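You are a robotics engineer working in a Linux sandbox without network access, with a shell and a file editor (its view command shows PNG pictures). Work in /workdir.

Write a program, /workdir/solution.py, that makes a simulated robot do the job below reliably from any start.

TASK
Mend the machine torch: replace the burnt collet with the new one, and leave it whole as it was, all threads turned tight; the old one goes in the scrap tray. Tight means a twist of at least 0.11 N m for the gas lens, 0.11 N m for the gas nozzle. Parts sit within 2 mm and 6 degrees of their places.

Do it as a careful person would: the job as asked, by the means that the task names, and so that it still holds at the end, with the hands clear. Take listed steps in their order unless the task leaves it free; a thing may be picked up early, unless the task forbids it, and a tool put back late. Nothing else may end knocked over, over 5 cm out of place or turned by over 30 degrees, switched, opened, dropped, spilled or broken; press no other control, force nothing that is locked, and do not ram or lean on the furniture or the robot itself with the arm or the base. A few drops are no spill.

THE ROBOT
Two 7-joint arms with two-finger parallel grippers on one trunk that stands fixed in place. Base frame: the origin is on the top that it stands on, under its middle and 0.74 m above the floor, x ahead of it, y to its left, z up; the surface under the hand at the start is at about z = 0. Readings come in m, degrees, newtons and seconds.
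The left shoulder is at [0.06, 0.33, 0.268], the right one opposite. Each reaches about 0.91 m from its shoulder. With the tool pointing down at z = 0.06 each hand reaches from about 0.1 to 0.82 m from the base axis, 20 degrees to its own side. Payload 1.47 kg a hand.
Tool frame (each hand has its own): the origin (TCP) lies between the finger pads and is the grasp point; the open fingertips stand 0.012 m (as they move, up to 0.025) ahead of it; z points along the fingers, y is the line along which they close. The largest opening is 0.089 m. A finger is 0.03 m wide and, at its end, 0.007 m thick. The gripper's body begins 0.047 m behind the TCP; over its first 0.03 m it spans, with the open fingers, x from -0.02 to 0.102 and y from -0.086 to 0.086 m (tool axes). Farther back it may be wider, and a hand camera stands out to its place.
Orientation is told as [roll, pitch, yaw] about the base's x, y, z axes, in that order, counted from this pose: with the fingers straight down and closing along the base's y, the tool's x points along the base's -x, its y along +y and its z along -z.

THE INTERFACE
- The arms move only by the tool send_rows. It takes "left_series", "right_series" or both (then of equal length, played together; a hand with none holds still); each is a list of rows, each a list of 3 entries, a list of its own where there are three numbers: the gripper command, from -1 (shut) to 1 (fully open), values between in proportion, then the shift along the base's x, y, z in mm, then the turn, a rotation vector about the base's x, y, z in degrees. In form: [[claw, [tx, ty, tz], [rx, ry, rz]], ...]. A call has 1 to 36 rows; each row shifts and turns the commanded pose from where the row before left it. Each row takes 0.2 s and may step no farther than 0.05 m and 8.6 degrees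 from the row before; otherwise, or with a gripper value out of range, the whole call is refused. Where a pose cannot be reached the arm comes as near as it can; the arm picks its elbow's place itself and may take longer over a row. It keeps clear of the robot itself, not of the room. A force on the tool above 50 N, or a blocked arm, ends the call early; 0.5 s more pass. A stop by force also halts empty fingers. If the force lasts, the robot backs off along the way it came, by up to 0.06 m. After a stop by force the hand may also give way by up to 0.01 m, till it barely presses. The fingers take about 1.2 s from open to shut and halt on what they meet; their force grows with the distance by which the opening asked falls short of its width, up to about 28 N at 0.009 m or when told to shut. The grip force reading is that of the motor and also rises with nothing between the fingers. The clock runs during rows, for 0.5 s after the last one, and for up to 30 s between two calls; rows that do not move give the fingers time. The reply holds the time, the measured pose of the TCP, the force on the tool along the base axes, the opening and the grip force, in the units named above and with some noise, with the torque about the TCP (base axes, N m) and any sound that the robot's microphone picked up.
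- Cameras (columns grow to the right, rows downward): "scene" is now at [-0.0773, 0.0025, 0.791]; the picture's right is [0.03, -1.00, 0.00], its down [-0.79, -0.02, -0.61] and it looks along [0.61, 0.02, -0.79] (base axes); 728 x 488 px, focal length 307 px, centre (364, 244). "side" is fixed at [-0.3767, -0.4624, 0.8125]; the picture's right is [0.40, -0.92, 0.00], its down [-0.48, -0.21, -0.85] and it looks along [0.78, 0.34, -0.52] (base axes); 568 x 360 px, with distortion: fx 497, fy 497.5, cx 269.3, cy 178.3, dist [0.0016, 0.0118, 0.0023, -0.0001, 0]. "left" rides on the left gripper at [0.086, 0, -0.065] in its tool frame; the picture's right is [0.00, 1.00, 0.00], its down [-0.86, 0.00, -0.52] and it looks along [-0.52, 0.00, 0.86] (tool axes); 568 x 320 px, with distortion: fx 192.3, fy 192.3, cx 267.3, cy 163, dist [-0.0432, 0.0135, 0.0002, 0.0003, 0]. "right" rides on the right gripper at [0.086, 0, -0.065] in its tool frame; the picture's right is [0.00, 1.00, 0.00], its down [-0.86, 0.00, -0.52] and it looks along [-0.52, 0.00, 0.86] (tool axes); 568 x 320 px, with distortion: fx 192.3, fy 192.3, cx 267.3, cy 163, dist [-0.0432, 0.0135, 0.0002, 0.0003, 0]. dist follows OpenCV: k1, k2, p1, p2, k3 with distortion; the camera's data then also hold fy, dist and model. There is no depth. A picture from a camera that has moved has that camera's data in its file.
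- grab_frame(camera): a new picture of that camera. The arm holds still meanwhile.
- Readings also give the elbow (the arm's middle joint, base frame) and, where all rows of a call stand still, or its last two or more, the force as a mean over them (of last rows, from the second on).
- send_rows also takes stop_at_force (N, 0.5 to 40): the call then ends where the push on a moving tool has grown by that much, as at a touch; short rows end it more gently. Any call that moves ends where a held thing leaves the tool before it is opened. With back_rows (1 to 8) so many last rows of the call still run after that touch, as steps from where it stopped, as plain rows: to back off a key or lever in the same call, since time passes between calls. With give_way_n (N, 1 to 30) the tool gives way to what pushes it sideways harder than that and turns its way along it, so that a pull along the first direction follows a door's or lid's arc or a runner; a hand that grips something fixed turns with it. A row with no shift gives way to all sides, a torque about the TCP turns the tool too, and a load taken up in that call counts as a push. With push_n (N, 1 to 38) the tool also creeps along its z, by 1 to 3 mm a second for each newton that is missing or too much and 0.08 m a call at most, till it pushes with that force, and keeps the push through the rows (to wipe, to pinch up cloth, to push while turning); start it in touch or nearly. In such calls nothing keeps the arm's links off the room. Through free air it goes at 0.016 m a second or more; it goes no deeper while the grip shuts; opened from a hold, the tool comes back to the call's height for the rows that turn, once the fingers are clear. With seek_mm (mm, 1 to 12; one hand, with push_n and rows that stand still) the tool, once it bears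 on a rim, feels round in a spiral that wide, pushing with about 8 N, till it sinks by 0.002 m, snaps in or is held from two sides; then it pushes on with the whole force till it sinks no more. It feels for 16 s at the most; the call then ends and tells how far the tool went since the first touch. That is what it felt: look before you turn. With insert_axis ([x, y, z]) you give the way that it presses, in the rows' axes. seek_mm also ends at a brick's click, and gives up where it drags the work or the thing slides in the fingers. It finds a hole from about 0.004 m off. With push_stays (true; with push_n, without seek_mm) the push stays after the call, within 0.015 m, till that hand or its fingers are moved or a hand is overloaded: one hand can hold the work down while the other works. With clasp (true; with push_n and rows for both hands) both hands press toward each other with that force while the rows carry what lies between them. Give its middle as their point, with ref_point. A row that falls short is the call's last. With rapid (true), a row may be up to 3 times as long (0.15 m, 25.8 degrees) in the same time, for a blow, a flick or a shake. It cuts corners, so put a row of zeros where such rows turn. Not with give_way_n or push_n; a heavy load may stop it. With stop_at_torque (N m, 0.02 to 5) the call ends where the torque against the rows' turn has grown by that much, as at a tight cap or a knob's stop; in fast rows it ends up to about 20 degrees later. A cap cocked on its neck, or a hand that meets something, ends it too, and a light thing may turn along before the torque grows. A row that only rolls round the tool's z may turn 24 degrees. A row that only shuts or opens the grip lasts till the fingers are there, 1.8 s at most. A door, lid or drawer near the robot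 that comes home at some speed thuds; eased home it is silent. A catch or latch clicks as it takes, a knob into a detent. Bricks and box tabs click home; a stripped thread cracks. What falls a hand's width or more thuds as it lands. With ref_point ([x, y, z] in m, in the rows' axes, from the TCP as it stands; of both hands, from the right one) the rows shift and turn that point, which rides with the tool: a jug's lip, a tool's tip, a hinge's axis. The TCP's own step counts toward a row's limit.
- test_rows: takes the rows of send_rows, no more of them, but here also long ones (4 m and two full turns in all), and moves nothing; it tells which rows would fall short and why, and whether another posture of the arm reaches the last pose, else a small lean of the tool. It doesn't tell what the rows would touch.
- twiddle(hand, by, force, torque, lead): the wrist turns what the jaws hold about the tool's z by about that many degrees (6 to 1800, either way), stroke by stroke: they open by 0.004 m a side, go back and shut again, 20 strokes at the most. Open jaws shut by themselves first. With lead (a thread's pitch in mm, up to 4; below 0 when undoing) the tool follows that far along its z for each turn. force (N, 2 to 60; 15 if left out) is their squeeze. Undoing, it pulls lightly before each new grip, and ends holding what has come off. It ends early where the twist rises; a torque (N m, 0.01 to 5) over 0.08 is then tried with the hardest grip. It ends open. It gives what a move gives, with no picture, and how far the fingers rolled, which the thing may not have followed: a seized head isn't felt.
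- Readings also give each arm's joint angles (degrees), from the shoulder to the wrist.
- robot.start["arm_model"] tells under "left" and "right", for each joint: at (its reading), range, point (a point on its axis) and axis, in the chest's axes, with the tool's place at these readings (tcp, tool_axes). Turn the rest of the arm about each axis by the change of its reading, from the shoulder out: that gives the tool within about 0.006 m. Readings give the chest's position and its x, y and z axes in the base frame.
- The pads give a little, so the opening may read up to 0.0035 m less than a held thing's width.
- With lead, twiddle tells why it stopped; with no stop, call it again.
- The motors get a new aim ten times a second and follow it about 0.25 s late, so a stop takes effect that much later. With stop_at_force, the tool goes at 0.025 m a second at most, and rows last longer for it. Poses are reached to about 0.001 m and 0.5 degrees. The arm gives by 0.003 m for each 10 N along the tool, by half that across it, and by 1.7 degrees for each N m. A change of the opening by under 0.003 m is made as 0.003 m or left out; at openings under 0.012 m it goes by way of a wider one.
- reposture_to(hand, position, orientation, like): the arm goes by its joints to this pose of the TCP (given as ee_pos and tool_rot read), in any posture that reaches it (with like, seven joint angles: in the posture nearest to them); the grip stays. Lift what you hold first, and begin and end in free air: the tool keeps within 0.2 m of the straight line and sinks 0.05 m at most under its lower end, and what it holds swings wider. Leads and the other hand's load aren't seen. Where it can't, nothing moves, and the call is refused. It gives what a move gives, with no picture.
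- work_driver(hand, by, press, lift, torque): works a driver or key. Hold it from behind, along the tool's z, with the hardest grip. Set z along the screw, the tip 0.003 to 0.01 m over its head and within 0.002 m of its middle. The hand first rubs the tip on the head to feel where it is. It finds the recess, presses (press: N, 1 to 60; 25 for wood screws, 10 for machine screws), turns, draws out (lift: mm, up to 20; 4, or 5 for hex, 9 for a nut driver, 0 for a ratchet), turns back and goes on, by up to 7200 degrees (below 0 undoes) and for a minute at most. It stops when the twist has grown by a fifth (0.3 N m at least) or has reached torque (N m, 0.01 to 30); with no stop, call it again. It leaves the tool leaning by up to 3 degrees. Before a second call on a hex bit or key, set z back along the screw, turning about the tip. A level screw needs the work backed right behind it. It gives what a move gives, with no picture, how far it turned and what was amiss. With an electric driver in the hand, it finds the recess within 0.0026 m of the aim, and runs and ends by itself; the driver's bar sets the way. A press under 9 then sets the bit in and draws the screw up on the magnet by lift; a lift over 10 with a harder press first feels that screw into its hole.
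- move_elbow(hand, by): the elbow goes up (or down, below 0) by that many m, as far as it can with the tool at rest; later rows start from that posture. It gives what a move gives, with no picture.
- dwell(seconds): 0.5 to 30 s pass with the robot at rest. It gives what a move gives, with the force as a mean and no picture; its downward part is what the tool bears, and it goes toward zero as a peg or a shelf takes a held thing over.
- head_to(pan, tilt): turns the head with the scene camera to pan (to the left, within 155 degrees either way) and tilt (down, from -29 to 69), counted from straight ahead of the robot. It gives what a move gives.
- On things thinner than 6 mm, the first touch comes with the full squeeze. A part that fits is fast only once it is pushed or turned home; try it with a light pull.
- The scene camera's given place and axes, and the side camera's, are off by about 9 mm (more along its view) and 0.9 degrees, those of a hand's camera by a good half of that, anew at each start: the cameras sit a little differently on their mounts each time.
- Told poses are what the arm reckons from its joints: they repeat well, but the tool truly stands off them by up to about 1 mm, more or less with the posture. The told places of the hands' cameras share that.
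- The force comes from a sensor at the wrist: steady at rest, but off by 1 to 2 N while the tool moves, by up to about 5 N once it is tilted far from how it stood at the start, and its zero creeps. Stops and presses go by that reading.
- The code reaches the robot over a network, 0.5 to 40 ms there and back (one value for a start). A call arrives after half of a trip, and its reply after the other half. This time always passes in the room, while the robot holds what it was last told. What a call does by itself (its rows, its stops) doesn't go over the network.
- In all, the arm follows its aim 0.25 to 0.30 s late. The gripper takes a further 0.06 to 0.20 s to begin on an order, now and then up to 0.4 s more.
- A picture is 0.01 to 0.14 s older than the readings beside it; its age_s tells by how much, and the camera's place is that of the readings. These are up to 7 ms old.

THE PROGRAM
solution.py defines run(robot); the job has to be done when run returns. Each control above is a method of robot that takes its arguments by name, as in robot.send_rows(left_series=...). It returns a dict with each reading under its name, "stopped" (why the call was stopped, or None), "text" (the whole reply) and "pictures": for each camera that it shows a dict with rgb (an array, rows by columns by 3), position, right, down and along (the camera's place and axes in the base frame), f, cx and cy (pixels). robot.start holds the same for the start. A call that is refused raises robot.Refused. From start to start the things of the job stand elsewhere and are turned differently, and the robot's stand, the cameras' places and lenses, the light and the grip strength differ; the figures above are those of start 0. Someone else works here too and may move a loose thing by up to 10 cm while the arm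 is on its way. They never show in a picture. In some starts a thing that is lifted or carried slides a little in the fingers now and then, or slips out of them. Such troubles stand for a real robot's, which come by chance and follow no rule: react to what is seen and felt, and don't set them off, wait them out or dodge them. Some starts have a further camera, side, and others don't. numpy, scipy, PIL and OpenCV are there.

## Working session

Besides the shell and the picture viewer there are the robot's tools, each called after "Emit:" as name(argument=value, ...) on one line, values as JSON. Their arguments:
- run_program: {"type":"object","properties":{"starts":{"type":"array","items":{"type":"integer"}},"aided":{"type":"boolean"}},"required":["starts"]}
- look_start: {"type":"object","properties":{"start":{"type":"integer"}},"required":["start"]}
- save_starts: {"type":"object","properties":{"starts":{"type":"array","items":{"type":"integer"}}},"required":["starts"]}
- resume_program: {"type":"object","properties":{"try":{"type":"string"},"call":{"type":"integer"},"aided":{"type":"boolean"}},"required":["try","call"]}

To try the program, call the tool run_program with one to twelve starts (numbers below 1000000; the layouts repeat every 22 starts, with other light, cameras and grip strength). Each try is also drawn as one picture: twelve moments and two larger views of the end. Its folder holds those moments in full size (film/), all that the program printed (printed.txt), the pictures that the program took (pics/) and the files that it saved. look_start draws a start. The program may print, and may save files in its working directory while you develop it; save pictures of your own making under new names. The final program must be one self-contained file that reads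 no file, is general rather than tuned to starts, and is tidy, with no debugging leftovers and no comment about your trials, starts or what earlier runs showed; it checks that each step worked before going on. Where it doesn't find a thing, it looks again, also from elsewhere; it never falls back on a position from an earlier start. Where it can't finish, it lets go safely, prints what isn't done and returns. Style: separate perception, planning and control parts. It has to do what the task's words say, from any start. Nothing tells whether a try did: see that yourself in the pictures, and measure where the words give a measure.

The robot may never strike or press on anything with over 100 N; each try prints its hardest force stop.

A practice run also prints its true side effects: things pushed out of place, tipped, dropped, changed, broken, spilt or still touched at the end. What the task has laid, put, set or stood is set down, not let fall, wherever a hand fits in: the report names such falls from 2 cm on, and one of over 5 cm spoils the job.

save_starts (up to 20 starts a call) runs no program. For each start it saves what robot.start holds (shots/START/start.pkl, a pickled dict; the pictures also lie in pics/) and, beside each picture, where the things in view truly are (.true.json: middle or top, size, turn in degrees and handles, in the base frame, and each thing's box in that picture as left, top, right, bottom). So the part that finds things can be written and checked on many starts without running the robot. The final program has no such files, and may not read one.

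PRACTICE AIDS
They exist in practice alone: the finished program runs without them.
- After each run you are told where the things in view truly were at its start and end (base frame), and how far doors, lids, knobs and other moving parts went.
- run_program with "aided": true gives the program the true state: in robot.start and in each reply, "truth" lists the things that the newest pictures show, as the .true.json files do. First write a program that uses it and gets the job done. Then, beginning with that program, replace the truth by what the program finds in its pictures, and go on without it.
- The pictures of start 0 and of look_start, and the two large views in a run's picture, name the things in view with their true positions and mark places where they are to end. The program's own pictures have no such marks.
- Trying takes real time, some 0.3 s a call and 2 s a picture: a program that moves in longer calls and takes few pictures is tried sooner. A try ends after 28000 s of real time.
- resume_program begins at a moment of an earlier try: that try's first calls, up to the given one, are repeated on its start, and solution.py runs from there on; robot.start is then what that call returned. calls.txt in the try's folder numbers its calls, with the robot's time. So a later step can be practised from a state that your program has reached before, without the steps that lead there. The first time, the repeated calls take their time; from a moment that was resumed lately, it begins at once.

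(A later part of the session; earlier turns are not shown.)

Emit:
run_program(starts=[300,301,302,303,304,305,306,307,308,309,310,317], aided=true)

```text
start 300: the program ran to its end; ended at 362 s after 230 calls; force stops 0; side effects: none; picture: runs/020_start300/film.png
truly, at the start (base frame, m): insulator ring middle [0.225, -0.1, 0.088], turned -90.0 degrees; new collet middle [0.327, -0.181, 0.016], turned 80.0 degrees; pointed tungsten electrode middle [0.225, -0.1, 0.118], turned -90.0 degrees; wire guide middle [0.225, -0.134, 0.12], turned -90.0 degrees; gas nozzle middle [0.225, -0.1, 0.118], turned -90.0 degrees; scrap top [0.35, 0.11, 0.004], turned -90.0 degrees; leaflet middle [0.553, -0.033, 0.133], turned -81.0 degrees; scrap tray middle [0.35, 0.11, 0.013], turned -90.0 degrees; spares holder middle [0.23, 0.09, 0.015], turned -90.0 degrees
truly, at the end (base frame, m): insulator ring middle [0.225, -0.099, 0.088], turned -87.0 degrees; new collet middle [0.225, -0.1, 0.102], turned 124.0 degrees; pointed tungsten electrode middle [0.305, -0.117, 0.002], turned 98.0 degrees; wire guide middle [0.354, -0.09, 0.035], turned -135.0 degrees; gas lens middle [0.365, -0.22, 0.013], turned 51.0 degrees; gas nozzle middle [0.365, -0.019, 0.027], turned -39.0 degrees; burnt collet middle [0.35, 0.11, 0.02], turned -92.0 degrees; scrap top [0.35, 0.11, 0.004], turned -90.0 degrees; spares holder middle [0.229, 0.089, 0.015], turned -91.0 degrees; slotted block middle [0.075, 0.1, 0.014], turned -81.0 degrees; scrap tray middle [0.35, 0.11, 0.013], turned -90.0 degrees; leaflet middle [0.553, -0.033, 0.133], turned -81.0 degrees
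1, -0.7, 0.0] Tz 0.0 w 0.044 j [19, -43, 26, 145, 18, 77, -24] 
   search True {'name': 'pointed tungsten electrode', 'centre': [0.305, -0.117, 0.002], 'size': [0.004, 0.004, 0.067], 'yaw': 98.0, 'tilt': 90, 'foot_top_z': [0.0, 0.004]}
Stopped, since no hand can take the electrode where it has to go. Not done: fit the electrode; screw the gas lens on; screw the gas nozzle on; fit the wire guide.

start 301: the program ran to its end; ended at 693 s after 480 calls; force stops 0; side effects: none; picture: runs/020_start301/film.png
truly, at the start (base frame, m): insulator ring middle [0.6, 0.075, 0.088], turned 180.0 degrees; new collet middle [0.678, -0.006, 0.016], turned 92.0 degrees; wire guide middle [0.566, 0.075, 0.12], turned 180.0 degrees; gas nozzle middle [0.6, 0.075, 0.118], turned 180.0 degrees; scrap top [0.788, -0.028, 0.004], turned -170.0 degrees; leaflet middle [0.678, -0.243, 0.133], turned -174.0 degrees
truly, at the end (base frame, m): insulator ring middle [0.6, 0.075, 0.088], turned 180.0 degrees; new collet middle [0.6, 0.075, 0.102], turned 135.0 degrees; pointed tungsten electrode middle [0.6, 0.075, 0.118], turned 180.0 degrees; wire guide middle [0.566, 0.075, 0.12], turned -180.0 degrees; gas lens middle [0.6, 0.075, 0.112], turned -166.0 degrees; gas nozzle middle [0.6, 0.075, 0.118], turned -171.0 degrees; scrap top [0.788, -0.028, 0.004], turned -170.0 degrees
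.1918] e [-0.2 -0.3  0.5] r [0.2, 0.4, -179.9] F [0.0, -0.2, -0.6] Tz -0.01 w 0.0558 j [70, 25, -51, 99, 22, 64, 12] 
   v066 locate wire guide ([0.566, 0.075, 0.12], -180.0, 0, [0.085, 0.155])
Done: fit the wire guide.
      l mend/travel/follow 23 t 693.4 p [0.1994, 0.6288, 0.4176] e [-0.2 -0.4 -0.2] r [0.1, -0.2, 155.3] F [0.1, -0.2, -0.7] Tz 0.0 w 0.0558 j [44, -69, -38, 103, -48, 128, -31]

start 302: the program ran to its end; ended at 644 s after 446 calls; force stops 0; side effects: none; picture: runs/020_start302/film.png
truly, at the start (base frame, m): insulator ring middle [0.65, -0.025, 0.088], turned 0.0 degrees; new collet middle [0.78, 0.123, 0.016], turned 26.0 degrees; wire guide middle [0.684, -0.025, 0.12], turned 0.0 degrees; gas nozzle middle [0.65, -0.025, 0.118], turned 0.0 degrees; scrap top [0.459, 0.073, 0.004], turned 171.0 degrees; slotted block middle [0.45, -0.175, 0.014], turned 9.0 degrees; spares holder middle [0.46, -0.02, 0.015], turned 0.0 degrees; scrap tray middle [0.459, 0.073, 0.013], turned 171.0 degrees
truly, at the end (base frame, m): insulator ring middle [0.65, -0.025, 0.088], turned 0.0 degrees; new collet middle [0.65, -0.025, 0.102], turned 15.0 degrees; wire guide middle [0.684, -0.025, 0.12], turned 1.0 degrees; gas nozzle middle [0.65, -0.025, 0.118], turned 1.0 degrees; burnt collet middle [0.459, 0.073, 0.02], turned 23.0 degrees; scrap top [0.459, 0.073, 0.004], turned 171.0 degrees
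 0.1922] e [-0.6  0.4  0.1] r [0.4, 10.2, -179.1] F [0.3, -0.5, -0.3] Tz 0.03 w 0.0556 j [16, 44, 19, 63, -20, 66, 35] 
   v066 locate wire guide ([0.684, -0.025, 0.12], 1.0, 0, [0.085, 0.155])
Done: fit the wire guide.
      r mend/travel/follow 26 t 643.6 p [0.1991, -0.6288, 0.418] e [-0.3  0.3 -0.1] r [0.3, 0.1, -154.7] F [0.1, -0.3, 0.0] Tz 0.01 w 0.0556 j [-19, -32, -29, 109, -15, 98, -72]

start 303: the program ran to its end; ended at 644 s after 437 calls; force stops 0; side effects: none; picture: runs/020_start303/film.png
truly, at the start (base frame, m): insulator ring middle [0.513, 0.265, 0.088], turned 45.0 degrees; new collet middle [0.441, 0.057, 0.016], turned 124.0 degrees; wire guide middle [0.537, 0.289, 0.12], turned 45.0 degrees; gas nozzle middle [0.513, 0.265, 0.118], turned 45.0 degrees; scrap top [0.298, 0.193, 0.004], turned 33.0 degrees; leaflet middle [0.463, 0.548, 0.133], turned 35.0 degrees; slotted block middle [0.477, 0.017, 0.014], turned 54.0 degrees; spares holder middle [0.375, 0.134, 0.015], turned 45.0 degrees; scrap tray middle [0.298, 0.193, 0.013], turned 33.0 degrees
truly, at the end (base frame, m): insulator ring middle [0.513, 0.265, 0.088], turned 45.0 degrees; new collet middle [0.513, 0.265, 0.102], turned 155.0 degrees; wire guide middle [0.537, 0.288, 0.12], turned 46.0 degrees; gas nozzle middle [0.513, 0.265, 0.118], turned 55.0 degrees; burnt collet middle [0.297, 0.193, 0.02], turned 20.0 degrees; scrap top [0.298, 0.193, 0.004], turned 33.0 degrees; leaflet middle [0.463, 0.548, 0.133], turned 35.0 degrees
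 0.2977, 0.191] e [-0.1 -0.2  0. ] r [-0.3, 0.0, -133.8] F [0.0, 0.4, -0.4] Tz 0.0 w 0.0556 j [5, 5, -1, 116, 0, 58, 50] 
   v061 locate wire guide ([0.537, 0.288, 0.12], 46.0, 0, [0.085, 0.155])
Done: fit the wire guide.
      l mend/travel/follow 19 t 644.0 p [0.1992, 0.6291, 0.4177] e [-0.2  0.  -0.4] r [-0.2, 0.2, 155.2] F [0.0, 0.2, -0.4] Tz 0.0 w 0.0556 j [0, -39, -38, 108, -24, 102, -62]

start 304: the program ran to its end; ended at 606 s after 447 calls; force stops 0; side effects: none; picture: runs/020_start304/film.png
truly, at the start (base frame, m): insulator ring middle [0.6, -0.025, 0.088], turned 0.0 degrees; new collet middle [0.542, -0.162, 0.016], turned 90.0 degrees; wire guide middle [0.634, -0.025, 0.12], turned 0.0 degrees; gas lens middle [0.6, -0.025, 0.112], turned 0.0 degrees; gas nozzle middle [0.6, -0.025, 0.118], turned 0.0 degrees; scrap top [0.39, 0.1, 0.004], turned 0.0 degrees; slotted block middle [0.4, -0.175, 0.014], turned 9.0 degrees; scrap tray middle [0.39, 0.1, 0.013], turned 0.0 degrees; spares holder middle [0.41, -0.02, 0.015], turned 0.0 degrees
truly, at the end (base frame, m): insulator ring middle [0.6, -0.025, 0.088], turned 0.0 degrees; new collet middle [0.6, -0.025, 0.102], turned 102.0 degrees; wire guide middle [0.634, -0.025, 0.12], turned 1.0 degrees; gas lens middle [0.6, -0.025, 0.112], turned 14.0 degrees; gas nozzle middle [0.6, -0.025, 0.118], turned -4.0 degrees; scrap top [0.39, 0.1, 0.004], turned 0.0 degrees
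 0.1912] e [ 0.   0.9 -0.1] r [0.2, 0.1, -179.3] F [0.5, -0.7, 0.4] Tz -0.02 w 0.0556 j [13, 44, 23, 62, -17, 76, 34] 
   v061 locate wire guide ([0.634, -0.025, 0.12], 1.0, 0, [0.085, 0.155])
Done: fit the wire guide.
      r mend/travel/follow 25 t 605.6 p [0.199, -0.6279, 0.4181] e [-0.4  1.1 -0. ] r [0.3, 0.0, -154.6] F [0.8, -0.2, 0.9] Tz -0.02 w 0.0556 j [-21, -31, -28, 110, -14, 97, -74]

start 305: the program ran to its end; ended at 635 s after 453 calls; force stops 0; side effects: none; picture: runs/020_start305/film.png
truly, at the start (base frame, m): insulator ring middle [0.225, -0.1, 0.088], turned -90.0 degrees; new collet middle [0.351, 0.199, 0.016], turned -153.0 degrees; wire guide middle [0.225, -0.134, 0.12], turned -90.0 degrees; gas nozzle middle [0.225, -0.1, 0.118], turned -90.0 degrees; scrap top [0.35, 0.11, 0.004], turned -90.0 degrees; leaflet middle [0.538, -0.045, 0.133], turned -96.0 degrees; scrap tray middle [0.35, 0.11, 0.013], turned -90.0 degrees; spares holder middle [0.23, 0.09, 0.015], turned -90.0 degrees
truly, at the end (base frame, m): insulator ring middle [0.225, -0.1, 0.088], turned -90.0 degrees; new collet middle [0.225, -0.1, 0.102], turned 162.0 degrees; wire guide middle [0.225, -0.134, 0.12], turned -90.0 degrees; gas nozzle middle [0.225, -0.1, 0.118], turned -95.0 degrees; burnt collet middle [0.35, 0.11, 0.02], turned -92.0 degrees; scrap top [0.35, 0.11, 0.004], turned -90.0 degrees
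e [-0.4  0.4 -0.1] r [0.1, -0.1, -89.4] F [-0.5, -0.5, -0.7] Tz -0.04 w 0.0555 j [18, -50, 26, 159, 21, 69, -62] 
   v062 locate wire guide ([0.225, -0.134, 0.12], -90.0, 0, [0.085, 0.155])
Done: fit the wire guide.
      r mend/travel/follow 19 t 635.4 p [0.1994, -0.629, 0.4176] e [-0.   0.2 -0.3] r [-0.1, 0.1, -154.8] F [-0.3, -0.4, -0.4] Tz -0.04 w 0.0555 j [-12, -33, -33, 109, -18, 99, -69]

start 306: the program ran to its end; ended at 619 s after 434 calls; force stops 0; side effects: none; picture: runs/020_start306/film.png
truly, at the start (base frame, m): new collet middle [0.564, 0.025, 0.016], turned -105.0 degrees; wire guide middle [0.684, -0.025, 0.12], turned 0.0 degrees; gas nozzle middle [0.65, -0.025, 0.118], turned 0.0 degrees; scrap top [0.44, 0.1, 0.004], turned 0.0 degrees; scrap tray middle [0.44, 0.1, 0.013], turned 0.0 degrees; spares holder middle [0.46, -0.02, 0.015], turned 0.0 degrees; slotted block middle [0.45, -0.175, 0.014], turned 9.0 degrees
truly, at the end (base frame, m): new collet middle [0.65, -0.025, 0.102], turned -104.0 degrees; wire guide middle [0.684, -0.026, 0.12], turned 1.0 degrees; gas nozzle middle [0.65, -0.025, 0.118], turned 1.0 degrees; burnt collet middle [0.44, 0.1, 0.02], turned 16.0 degrees; scrap top [0.44, 0.1, 0.004], turned 0.0 degrees
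1925] e [ 0.1 -0.3  0.7] r [0.0, 10.0, -178.8] F [-0.1, 0.6, -0.4] Tz -0.01 w 0.0554 j [18, 43, 14, 63, -15, 65, 32] 
   v061 locate wire guide ([0.684, -0.026, 0.12], 1.0, 0, [0.085, 0.155])
Done: fit the wire guide.
      r mend/travel/follow 26 t 618.5 p [0.1998, -0.6296, 0.418] e [ 0.3 -0.6 -0.2] r [-0.3, 0.1, -154.6] F [-0.1, 0.6, -1.0] Tz 0.01 w 0.0554 j [-14, -32, -32, 109, -17, 99, -71]

start 307: the program ran to its end; ended at 676 s after 473 calls; force stops 0; side effects: none; picture: runs/020_start307/film.png
truly, at the start (base frame, m): insulator ring middle [0.6, -0.025, 0.088], turned 0.0 degrees; new collet middle [0.472, -0.122, 0.016], turned -47.0 degrees; wire guide middle [0.634, -0.025, 0.12], turned 0.0 degrees; gas nozzle middle [0.6, -0.025, 0.118], turned 0.0 degrees; scrap top [0.39, 0.1, 0.004], turned 0.0 degrees; slotted block middle [0.4, -0.175, 0.014], turned 9.0 degrees; spares holder middle [0.41, -0.02, 0.015], turned 0.0 degrees; scrap tray middle [0.39, 0.1, 0.013], turned 0.0 degrees; leaflet middle [0.625, 0.282, 0.133], turned -7.0 degrees
truly, at the end (base frame, m): insulator ring middle [0.6, -0.025, 0.088], turned 0.0 degrees; new collet middle [0.6, -0.025, 0.102], turned -32.0 degrees; wire guide middle [0.634, -0.025, 0.12], turned 0.0 degrees; gas nozzle middle [0.6, -0.025, 0.118], turned -3.0 degrees; scrap top [0.39, 0.1, 0.004], turned 0.0 degrees
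0.024, 0.1856] e [0. 0. 0.] r [0.0, -0.3, -179.6] F [-0.1, -0.3, -0.2] Tz 0.0 w 0.0558 j [18, 43, 15, 63, -10, 75, 32] 
   v061 locate wire guide ([0.634, -0.025, 0.12], 0.0, 0, [0.085, 0.155])
Done: fit the wire guide.
      r mend/travel/follow 25 t 675.9 p [0.1996, -0.629, 0.4173] e [ 0.1  0.3 -0.7] r [0.3, -0.3, -154.8] F [0.1, -0.3, 0.3] Tz 0.0 w 0.0558 j [-11, -34, -33, 109, -18, 99, -69]

start 308: the program ran to its end; ended at 204 s after 120 calls; force stops 0; side effects: wj nozzle is still touched; picture: runs/020_start308/film.png
truly, at the start (base frame, m): insulator ring middle [0.6, -0.075, 0.088], turned 0.0 degrees; new collet middle [0.429, -0.155, 0.016], turned -41.0 degrees; wire guide middle [0.634, -0.075, 0.12], turned 0.0 degrees; gas nozzle middle [0.6, -0.075, 0.118], turned 0.0 degrees; scrap top [0.39, 0.05, 0.004], turned 0.0 degrees; scrap tray middle [0.39, 0.05, 0.013], turned 0.0 degrees; slotted block middle [0.4, -0.225, 0.014], turned 9.0 degrees; leaflet middle [0.598, 0.224, 0.133], turned 1.0 degrees; spares holder middle [0.41, -0.07, 0.015], turned 0.0 degrees
truly, at the end (base frame, m): insulator ring middle [0.6, -0.075, 0.088], turned 0.0 degrees; new collet middle [0.429, -0.155, 0.016], turned -41.0 degrees; pointed tungsten electrode middle [0.6, -0.075, 0.118], turned 0.0 degrees; wire guide middle [0.587, -0.198, 0.035], turned 15.0 degrees; gas nozzle middle [0.6, -0.075, 0.122], turned -12.0 degrees; scrap top [0.39, 0.05, 0.004], turned 0.0 degrees; spares holder middle [0.41, -0.07, 0.015], turned 0.0 degrees; scrap tray middle [0.39, 0.05, 0.013], turned 0.0 degrees; slotted block middle [0.4, -0.225, 0.014], turned 9.0 degrees; leaflet middle [0.598, 0.224, 0.133], turned 1.0 degrees
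131] e [ 0.6 -0.6 -0. ] r [-0.1, -0.2, 95.3] F [0.4, 0.1, 0.1] Tz 0.0 w 0.0347 j [9, 31, 19, 92, -11, 58, 117] 
Stopped, since the gas nozzle does not come off its thread. Not done: unscrew the gas nozzle; unscrew the gas lens; pull the electrode out; put the burnt collet in the scrap tray; fit the new collet; fit the electrode; screw the gas lens on; screw the gas nozzle on; fit the wire guide.

start 309: the program ran to its end; ended at 615 s after 451 calls; force stops 0; side effects: none; picture: runs/020_start309/film.png
truly, at the start (base frame, m): insulator ring middle [0.65, -0.075, 0.088], turned 0.0 degrees; new collet middle [0.554, 0.008, 0.016], turned -46.0 degrees; wire guide middle [0.684, -0.075, 0.12], turned 0.0 degrees; gas nozzle middle [0.65, -0.075, 0.118], turned 0.0 degrees; scrap top [0.44, 0.05, 0.004], turned 0.0 degrees; scrap tray middle [0.44, 0.05, 0.013], turned 0.0 degrees; spares holder middle [0.46, -0.07, 0.015], turned 0.0 degrees; slotted block middle [0.45, -0.225, 0.014], turned 9.0 degrees; leaflet middle [0.737, 0.205, 0.133], turned 6.0 degrees
truly, at the end (base frame, m): insulator ring middle [0.65, -0.075, 0.088], turned 0.0 degrees; new collet middle [0.65, -0.075, 0.102], turned -30.0 degrees; wire guide middle [0.684, -0.075, 0.12], turned 1.0 degrees; gas nozzle middle [0.65, -0.075, 0.118], turned -2.0 degrees; burnt collet middle [0.44, 0.051, 0.02], turned 2.0 degrees; scrap top [0.44, 0.05, 0.004], turned 0.0 degrees
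-0.0749, 0.1912] e [0.  0.2 0.1] r [0.1, 0.6, -179.4] F [-0.1, 0.1, 0.1] Tz 0.01 w 0.0555 j [18, 49, 7, 49, -5, 80, 23] 
   v061 locate wire guide ([0.684, -0.075, 0.12], 1.0, 0, [0.085, 0.155])
Done: fit the wire guide.
      r mend/travel/follow 25 t 614.7 p [0.1993, -0.629, 0.418] e [-0.2  0.2 -0.1] r [0.1, 0.1, -155.2] F [0.0, 0.0, -0.2] Tz 0.01 w 0.0555 j [-10, -35, -34, 109, -19, 99, -67]

start 310: the program ran to its end; ended at 612 s after 435 calls; force stops 0; side effects: none; picture: runs/020_start310/film.png
truly, at the start (base frame, m): insulator ring middle [0.225, -0.1, 0.088], turned -90.0 degrees; new collet middle [0.165, 0.004, 0.016], turned -131.0 degrees; pointed tungsten electrode middle [0.225, -0.1, 0.118], turned -90.0 degrees; wire guide middle [0.225, -0.134, 0.12], turned -90.0 degrees; gas nozzle middle [0.225, -0.1, 0.118], turned -90.0 degrees; scrap top [0.35, 0.11, 0.004], turned -90.0 degrees; leaflet middle [0.542, -0.099, 0.133], turned -84.0 degrees; scrap tray middle [0.35, 0.11, 0.013], turned -90.0 degrees; spares holder middle [0.23, 0.09, 0.015], turned -90.0 degrees; slotted block middle [0.075, 0.1, 0.014], turned -81.0 degrees
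truly, at the end (base frame, m): insulator ring middle [0.225, -0.1, 0.088], turned -90.0 degrees; new collet middle [0.225, -0.1, 0.102], turned -163.0 degrees; wire guide middle [0.225, -0.134, 0.12], turned -89.0 degrees; gas nozzle middle [0.225, -0.1, 0.118], turned -95.0 degrees; burnt collet middle [0.35, 0.11, 0.02], turned -92.0 degrees; scrap top [0.35, 0.11, 0.004], turned -90.0 degrees
.1911] e [-0.2 -0.1  0.1] r [-0.2, 0.1, -89.0] F [-0.3, 0.0, 0.0] Tz 0.0 w 0.0556 j [-76, 66, 134, 156, -40, 83, -3] 
   v061 locate wire guide ([0.225, -0.134, 0.12], -89.0, 0, [0.085, 0.155])
Done: fit the wire guide.
      r mend/travel/follow 19 t 612.2 p [0.1991, -0.629, 0.4183] e [-0.2  0.   0.4] r [0.0, 0.0, -154.3] F [-0.2, 0.0, 0.2] Tz 0.0 w 0.0556 j [-139, 66, 140, 104, -46, 125, -35]

start 317: the program ran to its end; ended at 655 s after 454 calls; force stops 0; side effects: none; picture: runs/020_start317/film.png
truly, at the start (base frame, m): insulator ring middle [0.407, -0.371, 0.088], turned -45.0 degrees; new collet middle [0.396, -0.262, 0.016], turned 32.0 degrees; wire guide middle [0.43, -0.395, 0.12], turned -45.0 degrees; gas lens middle [0.407, -0.371, 0.112], turned -45.0 degrees; gas nozzle middle [0.407, -0.371, 0.118], turned -45.0 degrees; scrap top [0.346, -0.134, 0.004], turned -45.0 degrees; scrap tray middle [0.346, -0.134, 0.013], turned -45.0 degrees; leaflet middle [0.684, -0.272, 0.133], turned -53.0 degrees; spares holder middle [0.276, -0.233, 0.015], turned -45.0 degrees; slotted block middle [0.159, -0.336, 0.014], turned -36.0 degrees
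truly, at the end (base frame, m): insulator ring middle [0.407, -0.371, 0.088], turned -45.0 degrees; new collet middle [0.407, -0.371, 0.102], turned 20.0 degrees; wire guide middle [0.43, -0.395, 0.12], turned -44.0 degrees; gas nozzle middle [0.407, -0.371, 0.118], turned -47.0 degrees; burnt collet middle [0.346, -0.134, 0.02], turned -16.0 degrees; scrap top [0.347, -0.134, 0.004], turned -45.0 degrees
.1914] e [ 0.  -0.2 -0.3] r [0.3, 0.2, 136.5] F [-0.4, 0.4, 0.0] Tz -0.02 w 0.0558 j [-10, -13, 0, 137, 0, 56, 32] 
   v061 locate wire guide ([0.43, -0.395, 0.12], -44.0, 0, [0.085, 0.155])
Done: fit the wire guide.
      r mend/travel/follow 15 t 655.4 p [0.1988, -0.6291, 0.418] e [-0.6  0.   0.1] r [-0.1, -0.1, -155.2] F [-0.3, 0.5, 0.1] Tz -0.02 w 0.0558 j [-9, -35, -35, 109, -19, 100, -67]
```

```bash
cd /workdir; for d in runs/020_start*; do echo "== $d"; grep -E "MOVED|SLID|Trying|Stopped|twists|short|search|PROFILE" $d/printed.txt | cut -c1-150 | sed -e 's/  */ /g' -e 's/ 0\./ ./g' -e 's/-0\./-./g' | grep -v "short \[ *-*\.000. -*\.000. -*\.000.\]"; done | head -150
```

```text
== runs/020_start300
PROFILE orig gas nozzle [-.19 .14 -.01 .08 -.04 -.05 -.03 .04 .02 -.02 .03 .01 -.02 .01]
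PROFILE orig gas lens [-.19 -.18 -.14 -.13 -.11 -.09 -.04 -.07 -.19 -.19 -.17 -.16 -.17 -.16]
 short [-.0002 . .0003]
 short [0. .0003 .0001]
 short [0.003 .004 .0106]
 short [-.0013 -.0018 .0125]
 short [ .0008 -.0061 -.007 ]
 MOVED pointed tungsten electrode [0.223, -.11, .113] [0.305, -.117, .002] 98.0 90
Trying again, since the electrode does not stand where it was put.
 search True {'name': 'pointed tungsten electrode', 'centre': [0.305, -.117, .002], 'size': [0.004, .004, .067], 'yaw': 98.0, 'tilt': 90, 'foot_
Stopped, since no hand can take the electrode where it has to go. Not done: fit the electrode; screw the gas lens on; screw the gas nozzle on; fit the
== runs/020_start301
PROFILE orig gas nozzle [ .07 -.01 -.12 .11 -.05 -.05 -.04 -.02 .02 . .01 -.02 .02 .01]
PROFILE orig gas lens [-.2 -.16 -.14 -.13 -.12 -.09 -.08 -.04 -.18 -.19 -.19 -.17 -.17 -.17]
twists [0.07 .08 .1 .13 .13 .23 .21]
PROFILE new gas lens [-.19 -.19 -.19 -.2 -.17 -.17 -.17 -.16 -.14 -.14 -.13 -.12 -.11 -.09]
PROFILE again gas lens [0.03 .05 .08 .1 .1 .13 .1 .14 .15 .16 .15 .18 .18 .19 .18 .18 .22 .2 .33 .43 .33 .28]
twists [ .12 .23 .11 .32 .01 .19 -.02]
twists [0.13 .32 .23]
PROFILE new gas nozzle [-.42 -.49 -.55 -.34 -.5 -.47 -.37 -.31 -.31 -.36 -.14 -.04 -.11 -.37]
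PROFILE again gas nozzle [0.28 .57 .42 .38 .57 .57 .56 .43 .44 .49 .44 .43 .38 .34 .34 .36 .31 .17 .08 .27 .34 .66]
== runs/020_start302
PROFILE orig gas nozzle [ .06 -.05 .05 .03 -.06 -.05 -.02 -.03 . -.01 . . -.02 -.01]
PROFILE orig gas lens [-.19 -.17 -.16 -.14 -.09 -.11 -.04 -.1 -.18 -.15 -.18 -.16 -.18 -.18]
 short [ . -.0001 -.0002]
 short [-.0002 .0001 -.001 ]
 short [-.0003 .0006 -. ]
twists [0.03 .1 .05 .11 .11 .12 .15]
PROFILE new gas lens [-.21 -.22 -.19 -.21 -.21 -.18 -.18 -.16 -.17 -.13 -.14 -.12 -.09 -.1 ]
PROFILE again gas lens [0.08 .1 .09 .09 .13 .13 .13 .16 .16 .15 .13 .12 .12 .08 .05 .03 .16 .16 .16 .18 .18 .14]
twists [0.11 .26 .36]
PROFILE new gas nozzle [-.24 -.38 -.15 -.21 -.22 -.09 -.03 -.03 -.08 -.04 .02 -.03 -.02 -.02]
PROFILE again gas nozzle [ .01 -.01 -.03 -.03 .08 .03 .03 .09 .18 .22 .27 .29 .38 .37 .33 .32 .21 .22 .06 .41 .3
 short [0.0001 .0001 .0003]
== runs/020_start303
PROFILE orig gas nozzle [-.18 .02 -.13 .05 -.03 -.06 -.04 .02 -.03 .03 -.03 -.03 .01 .01]
PROFILE orig gas lens [-.19 -.2 -.2 -.18 -.17 -.14 -.12 -.11 -.1 -.05 -.2 -.13 -.18 -.17]
 short [-.0013 -.0003 -.0006]
twists [0.12 .11 .1 .15 .3 .21 .16]
PROFILE new gas lens [-.19 -.19 -.18 -.16 -.18 -.19 -.18 -.07 -.16 -.15 -.13 -.12 -.1 -.07]
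PROFILE again gas lens [0.11 .08 .03 .07 .1 .11 .12 .13 .15 .16 .16 .19 .18 .18 .16 .16 .24 .19 .35 .42 .34 .27]
 short [-.001 -.0001 .001 ]
twists [0.2 .29 .42]
PROFILE new gas nozzle [-.52 -.55 -.56 -.53 -.45 -.38 -.44 -.43 -.38 -.25 -.21 -.13 -.1 -.21]
PROFILE again gas nozzle [0.57 .59 .6 .55 .32 .64 .56 .45 .33 .47 .52 .23 .38 .29 .42 .38 .32 .37 .02 .18 .02 .11]
 short [-.0006 -.0005 . ]
== runs/020_start304
PROFILE orig gas nozzle [-.09 -.07 -.12 .07 .01 -.01 .01 . -.02 -.03 -.02 .02 -.01 .02]
PROFILE orig gas lens [-.18 -.12 -.21 -.2 -.14 -.15 -.14 -.12 -.12 -.05 -.13 -.21 -.18 -.17]
 short [0.0001 . .0002]
 short [-.0033 -.0027 -.0008]
twists [ .12 -. .11 .1 .27 .16 .17]
PROFILE new gas lens [-.18 -.15 -.2 -.14 -.15 -.02 -.02 -.1 -.14 -.11 -.12 -.12 -.1 -.09]
PROFILE again gas lens [ .08 .1 .08 .11 .08 .13 -.01 -.02 . .17 .15 .15 .17 .16 .31 .37 .42 .31 .28 .23 .24 
twists [0.03 .22 .03 .21 .44 .4 ]
PROFILE new gas nozzle [-.46 -.38 -.3 -.28 -.15 -.23 -.01 -.15 -.48 -.4 -.39 -.35 -.55 -.21]
PROFILE again gas nozzle [0.41 .51 .38 .6 .73 .6 .71 .7 .6 .52 .58 .45 .48 .52 .51 .49 .41 .46 .43 .42 .33 .2 ]
== runs/020_start305
PROFILE orig gas nozzle [-.06 -.08 -.13 -.02 .05 .05 .04 -.04 -.02 .02 -.02 -.03 -.01 .02]
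PROFILE orig gas lens [-.19 -.2 -.14 -.16 -.14 -.13 -.11 -.09 -.05 -.2 -.2 -.19 -.19 -.18]
 short [0.0002 .0007 .0002]
 short [-.0008 -.001 -.0004]
twists [-.01 .02 .05 .07 .11 .1 .17]
PROFILE new gas lens [-.19 -.19 -.2 -.19 -.2 -.18 -.16 -.18 -.17 -.14 -.13 -.12 -.11 -.09]
PROFILE again gas lens [0.07 .08 .09 .08 .09 .12 .1 .11 .08 .07 .02 .08 .14 .16 .17 .16 .16 .16 .16 .16 .23 .2 ]
 SLID [0.0002 . .0041] {'name': 'gas nozzle', 'centre': [0.225, -.1, .187], 'size': [0.036, .036, .054], 'yaw': -76.0, 'tilt': 0, 'foot_to
twists [-.03 .16 .26 .13 .25 .04 .09]
PROFILE new gas nozzle [-.56 -.53 -.51 -.45 -.42 -.38 -.3 -.31 -.31 -.27 -.26 -.36 -.46 -.62]
PROFILE again gas nozzle [0.09 .66 .46 .6 .86 .62 .62 .6 .57 .46 .49 .42 .49 .36 .29 .32 .37 .35 .26 .3 .2 .2 ]
== runs/020_start306
PROFILE orig gas nozzle [-.1 . -.12 -.08 -.07 -.04 . .03 .04 .03 -.02 -.01 -.01 . ]
PROFILE orig gas lens [-.19 -.16 -.19 -.17 -.15 -.02 -.12 -.11 -.1 -.05 -.13 -.19 -.2 -.18]
 short [0.0002 .0003 .0008]
 short [-. .0002 -.0002]
 short [ . .0003 -.0008]
 short [0.0003 .0003 .0003]
twists [0.06 .02 .09 .13 .17 .29 .17]
PROFILE new gas lens [-.18 -.1 -.18 -.17 -.16 -.17 -.12 -.15 -.15 -.11 -.1 -.08 -.07 -.06]
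PROFILE again gas lens [0.1 .07 .1 .1 .14 .13 .14 .17 .17 .17 .18 .16 .18 .2 .37 .39 .31 .28 .29 .25 .22 .23]
 short [0.0004 .0002 .0001]
twists [0.14 .25 .31]
PROFILE new gas nozzle [-.52 -.36 -.09 -.2 -.14 -.2 -.17 -.09 -.09 .05 .04 . -.02 .01]
PROFILE again gas nozzle [ . -.03 .05 .09 .08 .03 .14 .1 .1 .27 .32 .19 .33 .36 .26 .24 .25 .23 .23 .46 .2
== runs/020_start307
PROFILE orig gas nozzle [-.19 -.06 -.12 .05 .04 .01 -.03 -.01 .03 .03 -.02 -.01 .01 -.01]
PROFILE orig gas lens [-.17 -.16 -.14 -.13 -.11 -.09 -.05 -.06 -.2 -.2 -.19 -.19 -.2 -.17]
 short [-.0001 .0011 .0002]
 short [-.0005 .0017 -. ]
 short [-.0017 .0024 -.0012]
twists [0.07 .04 .01 .14 .09 .02 .14]
twists [0.13 .33 .23]
PROFILE new gas lens [-.17 -.14 -.13 -.12 -.1 -.08 -.04 -.18 -.19 -.17 -.19 -.18 -.18 -.17]
PROFILE again gas lens [0.18 .2 .18 .2 .21 .17 .42 .34 .3 .29 .24 .26 .24 .23 .21 .2 .16 .16 .13 .12 .1 .05]
 short [-.0008 .001 -.0003]
twists [0.09 .15 .2 .24 .35]
PROFILE new gas nozzle [-.38 -.39 -.42 -.29 -.34 -.25 -.25 -.16 -.25 -.42 -.64 -.6 -.43 -.43]
PROFILE again gas nozzle [0.33 .27 .21 .12 .65 .42 .46 .5 .53 .45 .57 .61 .55 .36 .51 .28 .45 .44 .29 .42 .34 .31]
 short [-.0005 .001 .0003]
== runs/020_start308
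PROFILE orig gas nozzle [-.19 -.11 -.03 -.1 -.02 -.06 -.01 -.03 -.01 -.03 .01 . .01 .01]
Stopped, since the gas nozzle does not come off its thread. Not done: unscrew the gas nozzle; unscrew the gas lens; pull the electrode out; put the bu
== runs/020_start309
PROFILE orig gas nozzle [-.13 -.15 -.1 .04 -.05 -.04 .04 -.01 . .03 -.02 .01 .01 -.02]
PROFILE orig gas lens [-.2 -.19 -.18 -.2 -.18 -.16 -.14 -.11 -.12 -.1 -.03 -.18 -.16 -.15]
 short [0.0003 .0005 .0003]
 short [-.0001 .0001 -. ]
twists [0.25 .21 .13 .12 .05 .18 .28]
PROFILE new gas lens [-.03 -.04 -.17 -.18 . -.01 -.01 -.01 -.02 -.02 . -.01 -.01 -.01]
PROFILE again gas lens [0.02 .03 .01 .03 .03 .03 .02 .03 .02 .12 .2 .35 .33 .31 .29 .26 .24 .24 .24 .21 .19 .18]
twists [0.16 .21 .41 .2 .22 .15 .11]
PROFILE new gas nozzle [-.36 -.54 -.55 -.49 -.49 -.32 -.4 -.37 -.36 -.23 -.25 -.12 -.09 -.39]
PROFILE again gas nozzle [0.35 .57 .7 .59 .44 .52 .52 .56 .58 .54 .47 .35 .47 .47 .42 .23 .17 .21 .15 .35 .29 .49]
 short [ . -.0001 .0004]
== runs/020_start310
PROFILE orig gas nozzle [-.2 .04 .13 -.09 .09 -.05 .03 .01 -.03 .01 .02 -.02 .01 -.02]
PROFILE orig gas lens [-.19 -.19 -.19 -.17 -.17 -.16 -.13 -.13 -.11 -.09 -.03 -.19 -.19 -.16]
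 short [ .0006 -. .0001]
 short [-. .0013 -.0004]
twists [0.07 .1 .11 .12 .09 .29 .24]
PROFILE new gas lens [-.19 -.18 -.2 -.17 -.16 -.17 -.02 -.15 -.15 -.13 -.09 -.11 -.09 -.07]
PROFILE again gas lens [0.07 .1 .1 .11 .14 .13 .07 .06 .12 .15 .14 . .19 .17 .17 .2 .17 .16 .23 .23 .33 .42]
 short [0.0001 . .0002]
twists [0.13 .39 .46]
PROFILE new gas nozzle [-.53 -.42 -.5 -.42 -.43 -.26 -.41 -.31 -.28 -.23 -.12 -.17 -.53 -.44]
PROFILE again gas nozzle [0.27 .56 .53 .7 .71 .59 .54 .67 .49 .53 .46 .51 .49 .52 .4 .46 .4 .28 .29 .3 .1 .04]
 short [ . .0002 -.0001]
== runs/020_start317
PROFILE orig gas nozzle [-.09 -.17 -.13 -.03 -.04 .02 -.03 .01 -.02 -.01 -.02 -.02 .02 .01]
PROFILE orig gas lens [-.18 -.19 -.16 -.16 -.13 -.18 -.13 -.13 -.11 -.12 -.12 -.1 -.1 -.09]
 short [ .0004 -. .0005]
 short [-.0011 -.0004 -.0001]
 short [-.0007 .0012 -.0012]
twists [0.04 . .08 .1 .13 .14 .35]
PROFILE new gas lens [-.2 -.2 -.2 -.21 -.16 -.16 -.17 -.16 -.14 -.14 -.12 -.12 -.1 -.09]
PROFILE again gas lens [0.06 .07 .11 .1 .1 .04 .04 .1 .14 .13 .15 .16 .18 .15 .15 .19 .16 .21 .21 .24 .39 .45]
 short [ .0002 -.0001 .0027]
twists [0.05 .06 .05 .11 .19 .3 .29]
PROFILE new gas nozzle [-.17 -.29 -.32 -.54 -.61 -.52 -.52 -.43 -.12 -.3 -.06 -.11 -.08 -.1 ]
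PROFILE again gas nozzle [0.08 .09 .24 .2 .34 .34 .31 .43 .48 .36 .6 .39 .41 .58 .43 .48 .61 .53 .54 .56 .28 .33]
 short [-.0004 -. .0002]
```

```bash
cd /workdir; for d in runs/020_start{301,302,303,304,305,306,307,309,310,317}; do echo "== $d" $(grep -E "held gas lens|locate gas lens" $d/printed.txt | tail -4 | sed -e 's/.*yaw \([-0-9.]*\) z.*/\1/' -e 's/.*\], \([-0-9.]*\), 0, .*/\1/' | tr '\n' ' ') "| nozzle" $(grep -E "held gas nozzle|locate gas nozzle" $d/printed.txt | tail -5 | sed -e 's/.*yaw \([-0-9.]*\) z.*/\1/' -e 's/.*\], \([-0-9.]*\), 0, .*/\1/' | tr '\n' ' '); grep -E "held gas lens" $d/printed.txt | tail -4 | cut -c1-100|head -1; done; sed -e 's/ j \[[^]]*\]//' runs/020_start308/printed.txt | grep -A50 "PROFILE" | cut -c1-200 | tail -32
```

```text
== runs/020_start301 -166.0 -145.0 -166.0 -166.0 | nozzle -150.0 -170.0 -169.0 -170.0 -171.0
   v050 held gas lens off(mm,tool) [-0.3 -1.  -0.5] tilt 0 yaw -165.0 z [0.164, 0.19]
== runs/020_start302 -1.0 18.0 -1.0 -1.0 | nozzle 15.0 2.0 23.0 1.0 1.0
   v050 held gas lens off(mm,tool) [-0.2  0.2  0. ] tilt 0 yaw 0.0 z [0.164, 0.19]
== runs/020_start303 62.0 82.0 62.0 62.0 | nozzle 75.0 57.0 58.0 55.0 55.0
   v045 held gas lens off(mm,tool) [ 1.4 -0.4 -0.3] tilt 0 yaw 61.0 z [0.164, 0.19]
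== runs/020_start304 14.0 35.0 14.0 14.0 | nozzle 16.0 -2.0 3.0 -4.0 -4.0
   v045 held gas lens off(mm,tool) [ 0.5 -0.1  0.1] tilt 0 yaw 15.0 z [0.164, 0.19]
== runs/020_start305 -91.0 -72.0 -92.0 -91.0 | nozzle -76.0 -93.0 -91.0 -95.0 -95.0
   v045 held gas lens off(mm,tool) [ 0.3 -0.2 -0.8] tilt 0 yaw -91.0 z [0.165, 0.191]
== runs/020_start306 -17.0 3.0 -17.0 -17.0 | nozzle 15.0 1.0 22.0 1.0 1.0
   v045 held gas lens off(mm,tool) [-1.1 -0.4  0.1] tilt 0 yaw -15.0 z [0.164, 0.19]
== runs/020_start307 88.0 97.0 88.0 88.0 | nozzle 15.0 -3.0 3.0 -3.0 -3.0
   v045 held gas lens off(mm,tool) [ 0.4  1.6 -0.4] tilt 0 yaw 90.0 z [0.164, 0.19]
== runs/020_start309 -46.0 -29.0 -46.0 -45.0 | nozzle 15.0 -1.0 0.0 -2.0 -2.0
   v045 held gas lens off(mm,tool) [ 0.2 -0.7  0.3] tilt 0 yaw -45.0 z [0.164, 0.19]
== runs/020_start310 -89.0 -69.0 -89.0 -89.0 | nozzle -75.0 -93.0 -91.0 -95.0 -95.0
   v045 held gas lens off(mm,tool) [-0.3 -0.1 -0.2] tilt 0 yaw -90.0 z [0.164, 0.19]
== runs/020_start317 -30.0 -9.0 -30.0 -30.0 | nozzle -30.0 -47.0 -33.0 -47.0 -47.0
   v045 held gas lens off(mm,tool) [0.4 0.7 0.2] tilt 0 yaw -30.0 z [0.162, 0.189]
      r rewind/move/follow 2 t 114.1 p [0.6002, -0.0744, 0.1296] e [ 0.2  0.6 -0. ] r [0.1, -0.2, 95.2] F [-0.8, -0.6, -0.4] Tz 0.0 w 0.05 
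      r unscrew/rewind/shut_on 1 t 115.5 p [0.6004, -0.0744, 0.1296] e [ 0.4  0.6 -0. ] r [0.0, -0.2, 95.2] F [0.2, -0.3, 0.0] Tz 0.0 w 0.0354 
      r unscrew/unscrew/roll 16 t 119.2 p [0.6011, -0.0762, 0.1304] e [ 1.1 -1.2 -0.1] r [0.0, -0.3, -44.5] F [0.0, -2.4, -0.9] Tz 0.01 w 0.0354 
      r unscrew/rewind/open 1 t 120.3 p [0.6004, -0.0751, 0.1304] e [ 0.4 -0.1 -0.1] r [0.0, -0.3, -44.5] F [-0.5, 0.3, -0.4] Tz 0.0 w 0.0503 
      r unscrew/rewind/roll 11 t 123.1 p [0.5997, -0.0745, 0.1306] e [-0.3  0.5  0.1] r [0.1, 0.1, 95.1] F [-0.4, -0.6, -0.3] Tz -0.01 w 0.0503 
      r rewind/move/follow 2 t 124.0 p [0.5997, -0.0748, 0.1303] e [-0.3  0.2 -0.2] r [0.2, 0.1, 95.2] F [-0.6, -0.3, -0.4] Tz 0.0 w 0.0503 
      r unscrew/rewind/shut_on 1 t 125.3 p [0.6004, -0.0747, 0.1304] e [ 0.4  0.3 -0.1] r [0.1, 0.1, 95.2] F [2.0, 0.2, -0.3] Tz 0.0 w 0.0357 
      r unscrew/unscrew/roll 16 t 129.1 p [0.6009, -0.0755, 0.1311] e [ 0.9 -0.5 -0.3] r [-0.2, -0.2, -44.6] F [0.2, -1.8, -0.4] Tz 0.0 w 0.0357 
      r unscrew/feel/follow 4 t 130.3 p [0.6, -0.075, 0.1336] e [-0.  0.  0.] r [-0.1, -0.1, -44.7] F [-1.2, 0.7, -0.5] Tz 0.0 w 0.0357 stopped in row 4 (right hand): the force on the tool changed by 
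      r unscrew/rewind/open 1 t 131.5 p [0.6005, -0.0757, 0.1332] e [ 0.5 -0.7 -0.4] r [-0.1, -0.1, -44.8] F [-0.6, -0.2, -0.5] Tz -0.01 w 0.0496 
      r unscrew/rewind/roll 11 t 134.2 p [0.6003, -0.0756, 0.133] e [ 0.3 -0.6 -0.6] r [-0.1, -0.1, 95.2] F [-0.2, -0.6, -0.4] Tz 0.0 w 0.0496 
      r rewind/move/follow 2 t 135.2 p [0.6003, -0.0753, 0.1308] e [ 0.3 -0.3 -0.2] r [-0.2, -0.1, 95.3] F [-0.7, -0.4, -0.4] Tz 0.01 w 0.0496 
      r unscrew/rewind/shut_on 1 t 136.5 p [0.6003, -0.0753, 0.1309] e [ 0.3 -0.3 -0.1] r [-0.2, -0.1, 95.3] F [-0.8, -0.3, -0.5] Tz 0.0 w 0.036 
      r unscrew/unscrew/roll 16 t 140.2 p [0.6001, -0.0753, 0.1316] e [ 0.1 -0.3 -0.3] r [0.0, -0.1, -44.9] F [-0.6, -0.4, -0.1] Tz 0.01 w 0.036 
      r unscrew/feel/follow 4 t 141.9 p [0.6001, -0.0752, 0.1365] e [ 0.1 -0.2  0. ] r [0.1, -0.1, -45.0] F [-0.7, -0.8, -0.6] Tz -0.01 w 0.036 stopped in row 4 (right hand): the force on the tool cha
      r unscrew/rewind/open 1 t 143.1 p [0.6001, -0.0752, 0.1365] e [ 0.1 -0.2  0. ] r [0.1, -0.1, -45.0] F [-0.5, -0.4, -0.5] Tz 0.0 w 0.05 
      r unscrew/rewind/roll 11 t 145.8 p [0.6004, -0.0751, 0.1362] e [ 0.4 -0.1 -0.3] r [0.1, -0.2, 95.1] F [-0.7, -0.2, 0.2] Tz 0.0 w 0.05 
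      r rewind/move/follow 2 t 146.7 p [0.6003, -0.0754, 0.1314] e [ 0.3 -0.4  0.4] r [0.1, -0.2, 95.2] F [-0.6, -0.2, 0.3] Tz 0.0 w 0.05 
      r unscrew/rewind/shut_on 1 t 148.1 p [0.6005, -0.0756, 0.1313] e [ 0.5 -0.6  0.3] r [0.1, -0.2, 95.2] F [0.1, -0.1, 0.3] Tz 0.0 w 0.0354 
      r unscrew/unscrew/roll 16 t 151.8 p [0.6004, -0.0757, 0.1319] e [ 0.4 -0.7  0. ] r [0.1, 0.0, -45.6] F [-1.1, -0.3, -0.1] Tz -0.41 w 0.036 
      r unscrew/feel/follow 4 t 152.8 p [0.6004, -0.0757, 0.1319] e [ 0.4 -0.7  0. ] r [0.2, 0.0, -45.6] F [-0.7, -0.1, -0.1] Tz -0.27 w 0.036 stopped in row 3 (right hand): the force on the tool chan
      r unscrew/rewind/open 1 t 154.0 p [0.6005, -0.0754, 0.1319] e [ 0.5 -0.4  0. ] r [0.2, 0.0, -44.8] F [-0.4, -0.3, -0.3] Tz 0.0 w 0.05 
      r unscrew/rewind/roll 11 t 156.7 p [0.5998, -0.0751, 0.1317] e [-0.2 -0.1 -0.2] r [0.2, -0.2, 95.3] F [-0.3, 0.3, 0.1] Tz 0.0 w 0.05 
      r rewind/move/follow 2 t 157.7 p [0.5999, -0.0756, 0.1306] e [-0.1 -0.6 -0.4] r [0.2, -0.2, 95.4] F [-0.6, 0.0, 0.3] Tz 0.0 w 0.05 
      r unscrew/rewind/shut_on 1 t 159.0 p [0.6006, -0.0755, 0.1308] e [ 0.6 -0.5 -0.2] r [0.1, -0.2, 95.4] F [1.3, 0.2, 0.4] Tz -0.01 w 0.0354 
      r unscrew/unscrew/roll 16 t 163.5 p [0.6001, -0.0754, 0.1314] e [ 0.1 -0.4 -0.5] r [0.1, -0.2, -45.9] F [-0.3, 0.3, -0.2] Tz -0.43 w 0.036 
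      r unscrew/feel/follow 4 t 164.6 p [0.6002, -0.0754, 0.1314] e [ 0.2 -0.4 -0. ] r [0.1, -0.1, -45.5] F [-0.8, 0.5, 0.1] Tz -0.09 w 0.036 stopped in row 3 (right hand): the force on the tool chang
      r unscrew/rewind/open 1 t 166.4 p [0.6001, -0.0753, 0.1303] e [ 0.1 -0.3 -1.1] r [0.1, -0.1, -45.0] F [-0.5, 0.0, 0.3] Tz 0.0 w 0.05 
      r unscrew/rewind/roll 11 t 169.2 p [0.6, -0.0752, 0.1305] e [-0.  -0.2 -0.9] r [0.2, -0.3, 95.3] F [-0.9, 0.1, 0.1] Tz -0.01 w 0.05 
      r rewind/move/follow 2 t 170.1 p [0.6002, -0.0753, 0.1305] e [ 0.2 -0.3 -0.5] r [0.2, -0.3, 95.4] F [-0.4, -0.3, 0.1] Tz 0.0 w 0.05 
      r unscrew/rewind/shut_on 1 t 171.5 p [0.6005, -0.0753, 0.1306] e [ 0.5 -0.3 -0.4] r [0.1, -0.3, 95.4] F [0.7, 0.3, -0.1] Tz 0.0 w 0.0347 
      r unscrew/unscrew/roll 16 t 175.2 p [0.5997, -0.075, 0.131] e [-0.3  0.  -0.9] r [0.2, -0.2, -45.9] F [-1.9, -0.5, 0.0] Tz -0.39 w 0.036 
```

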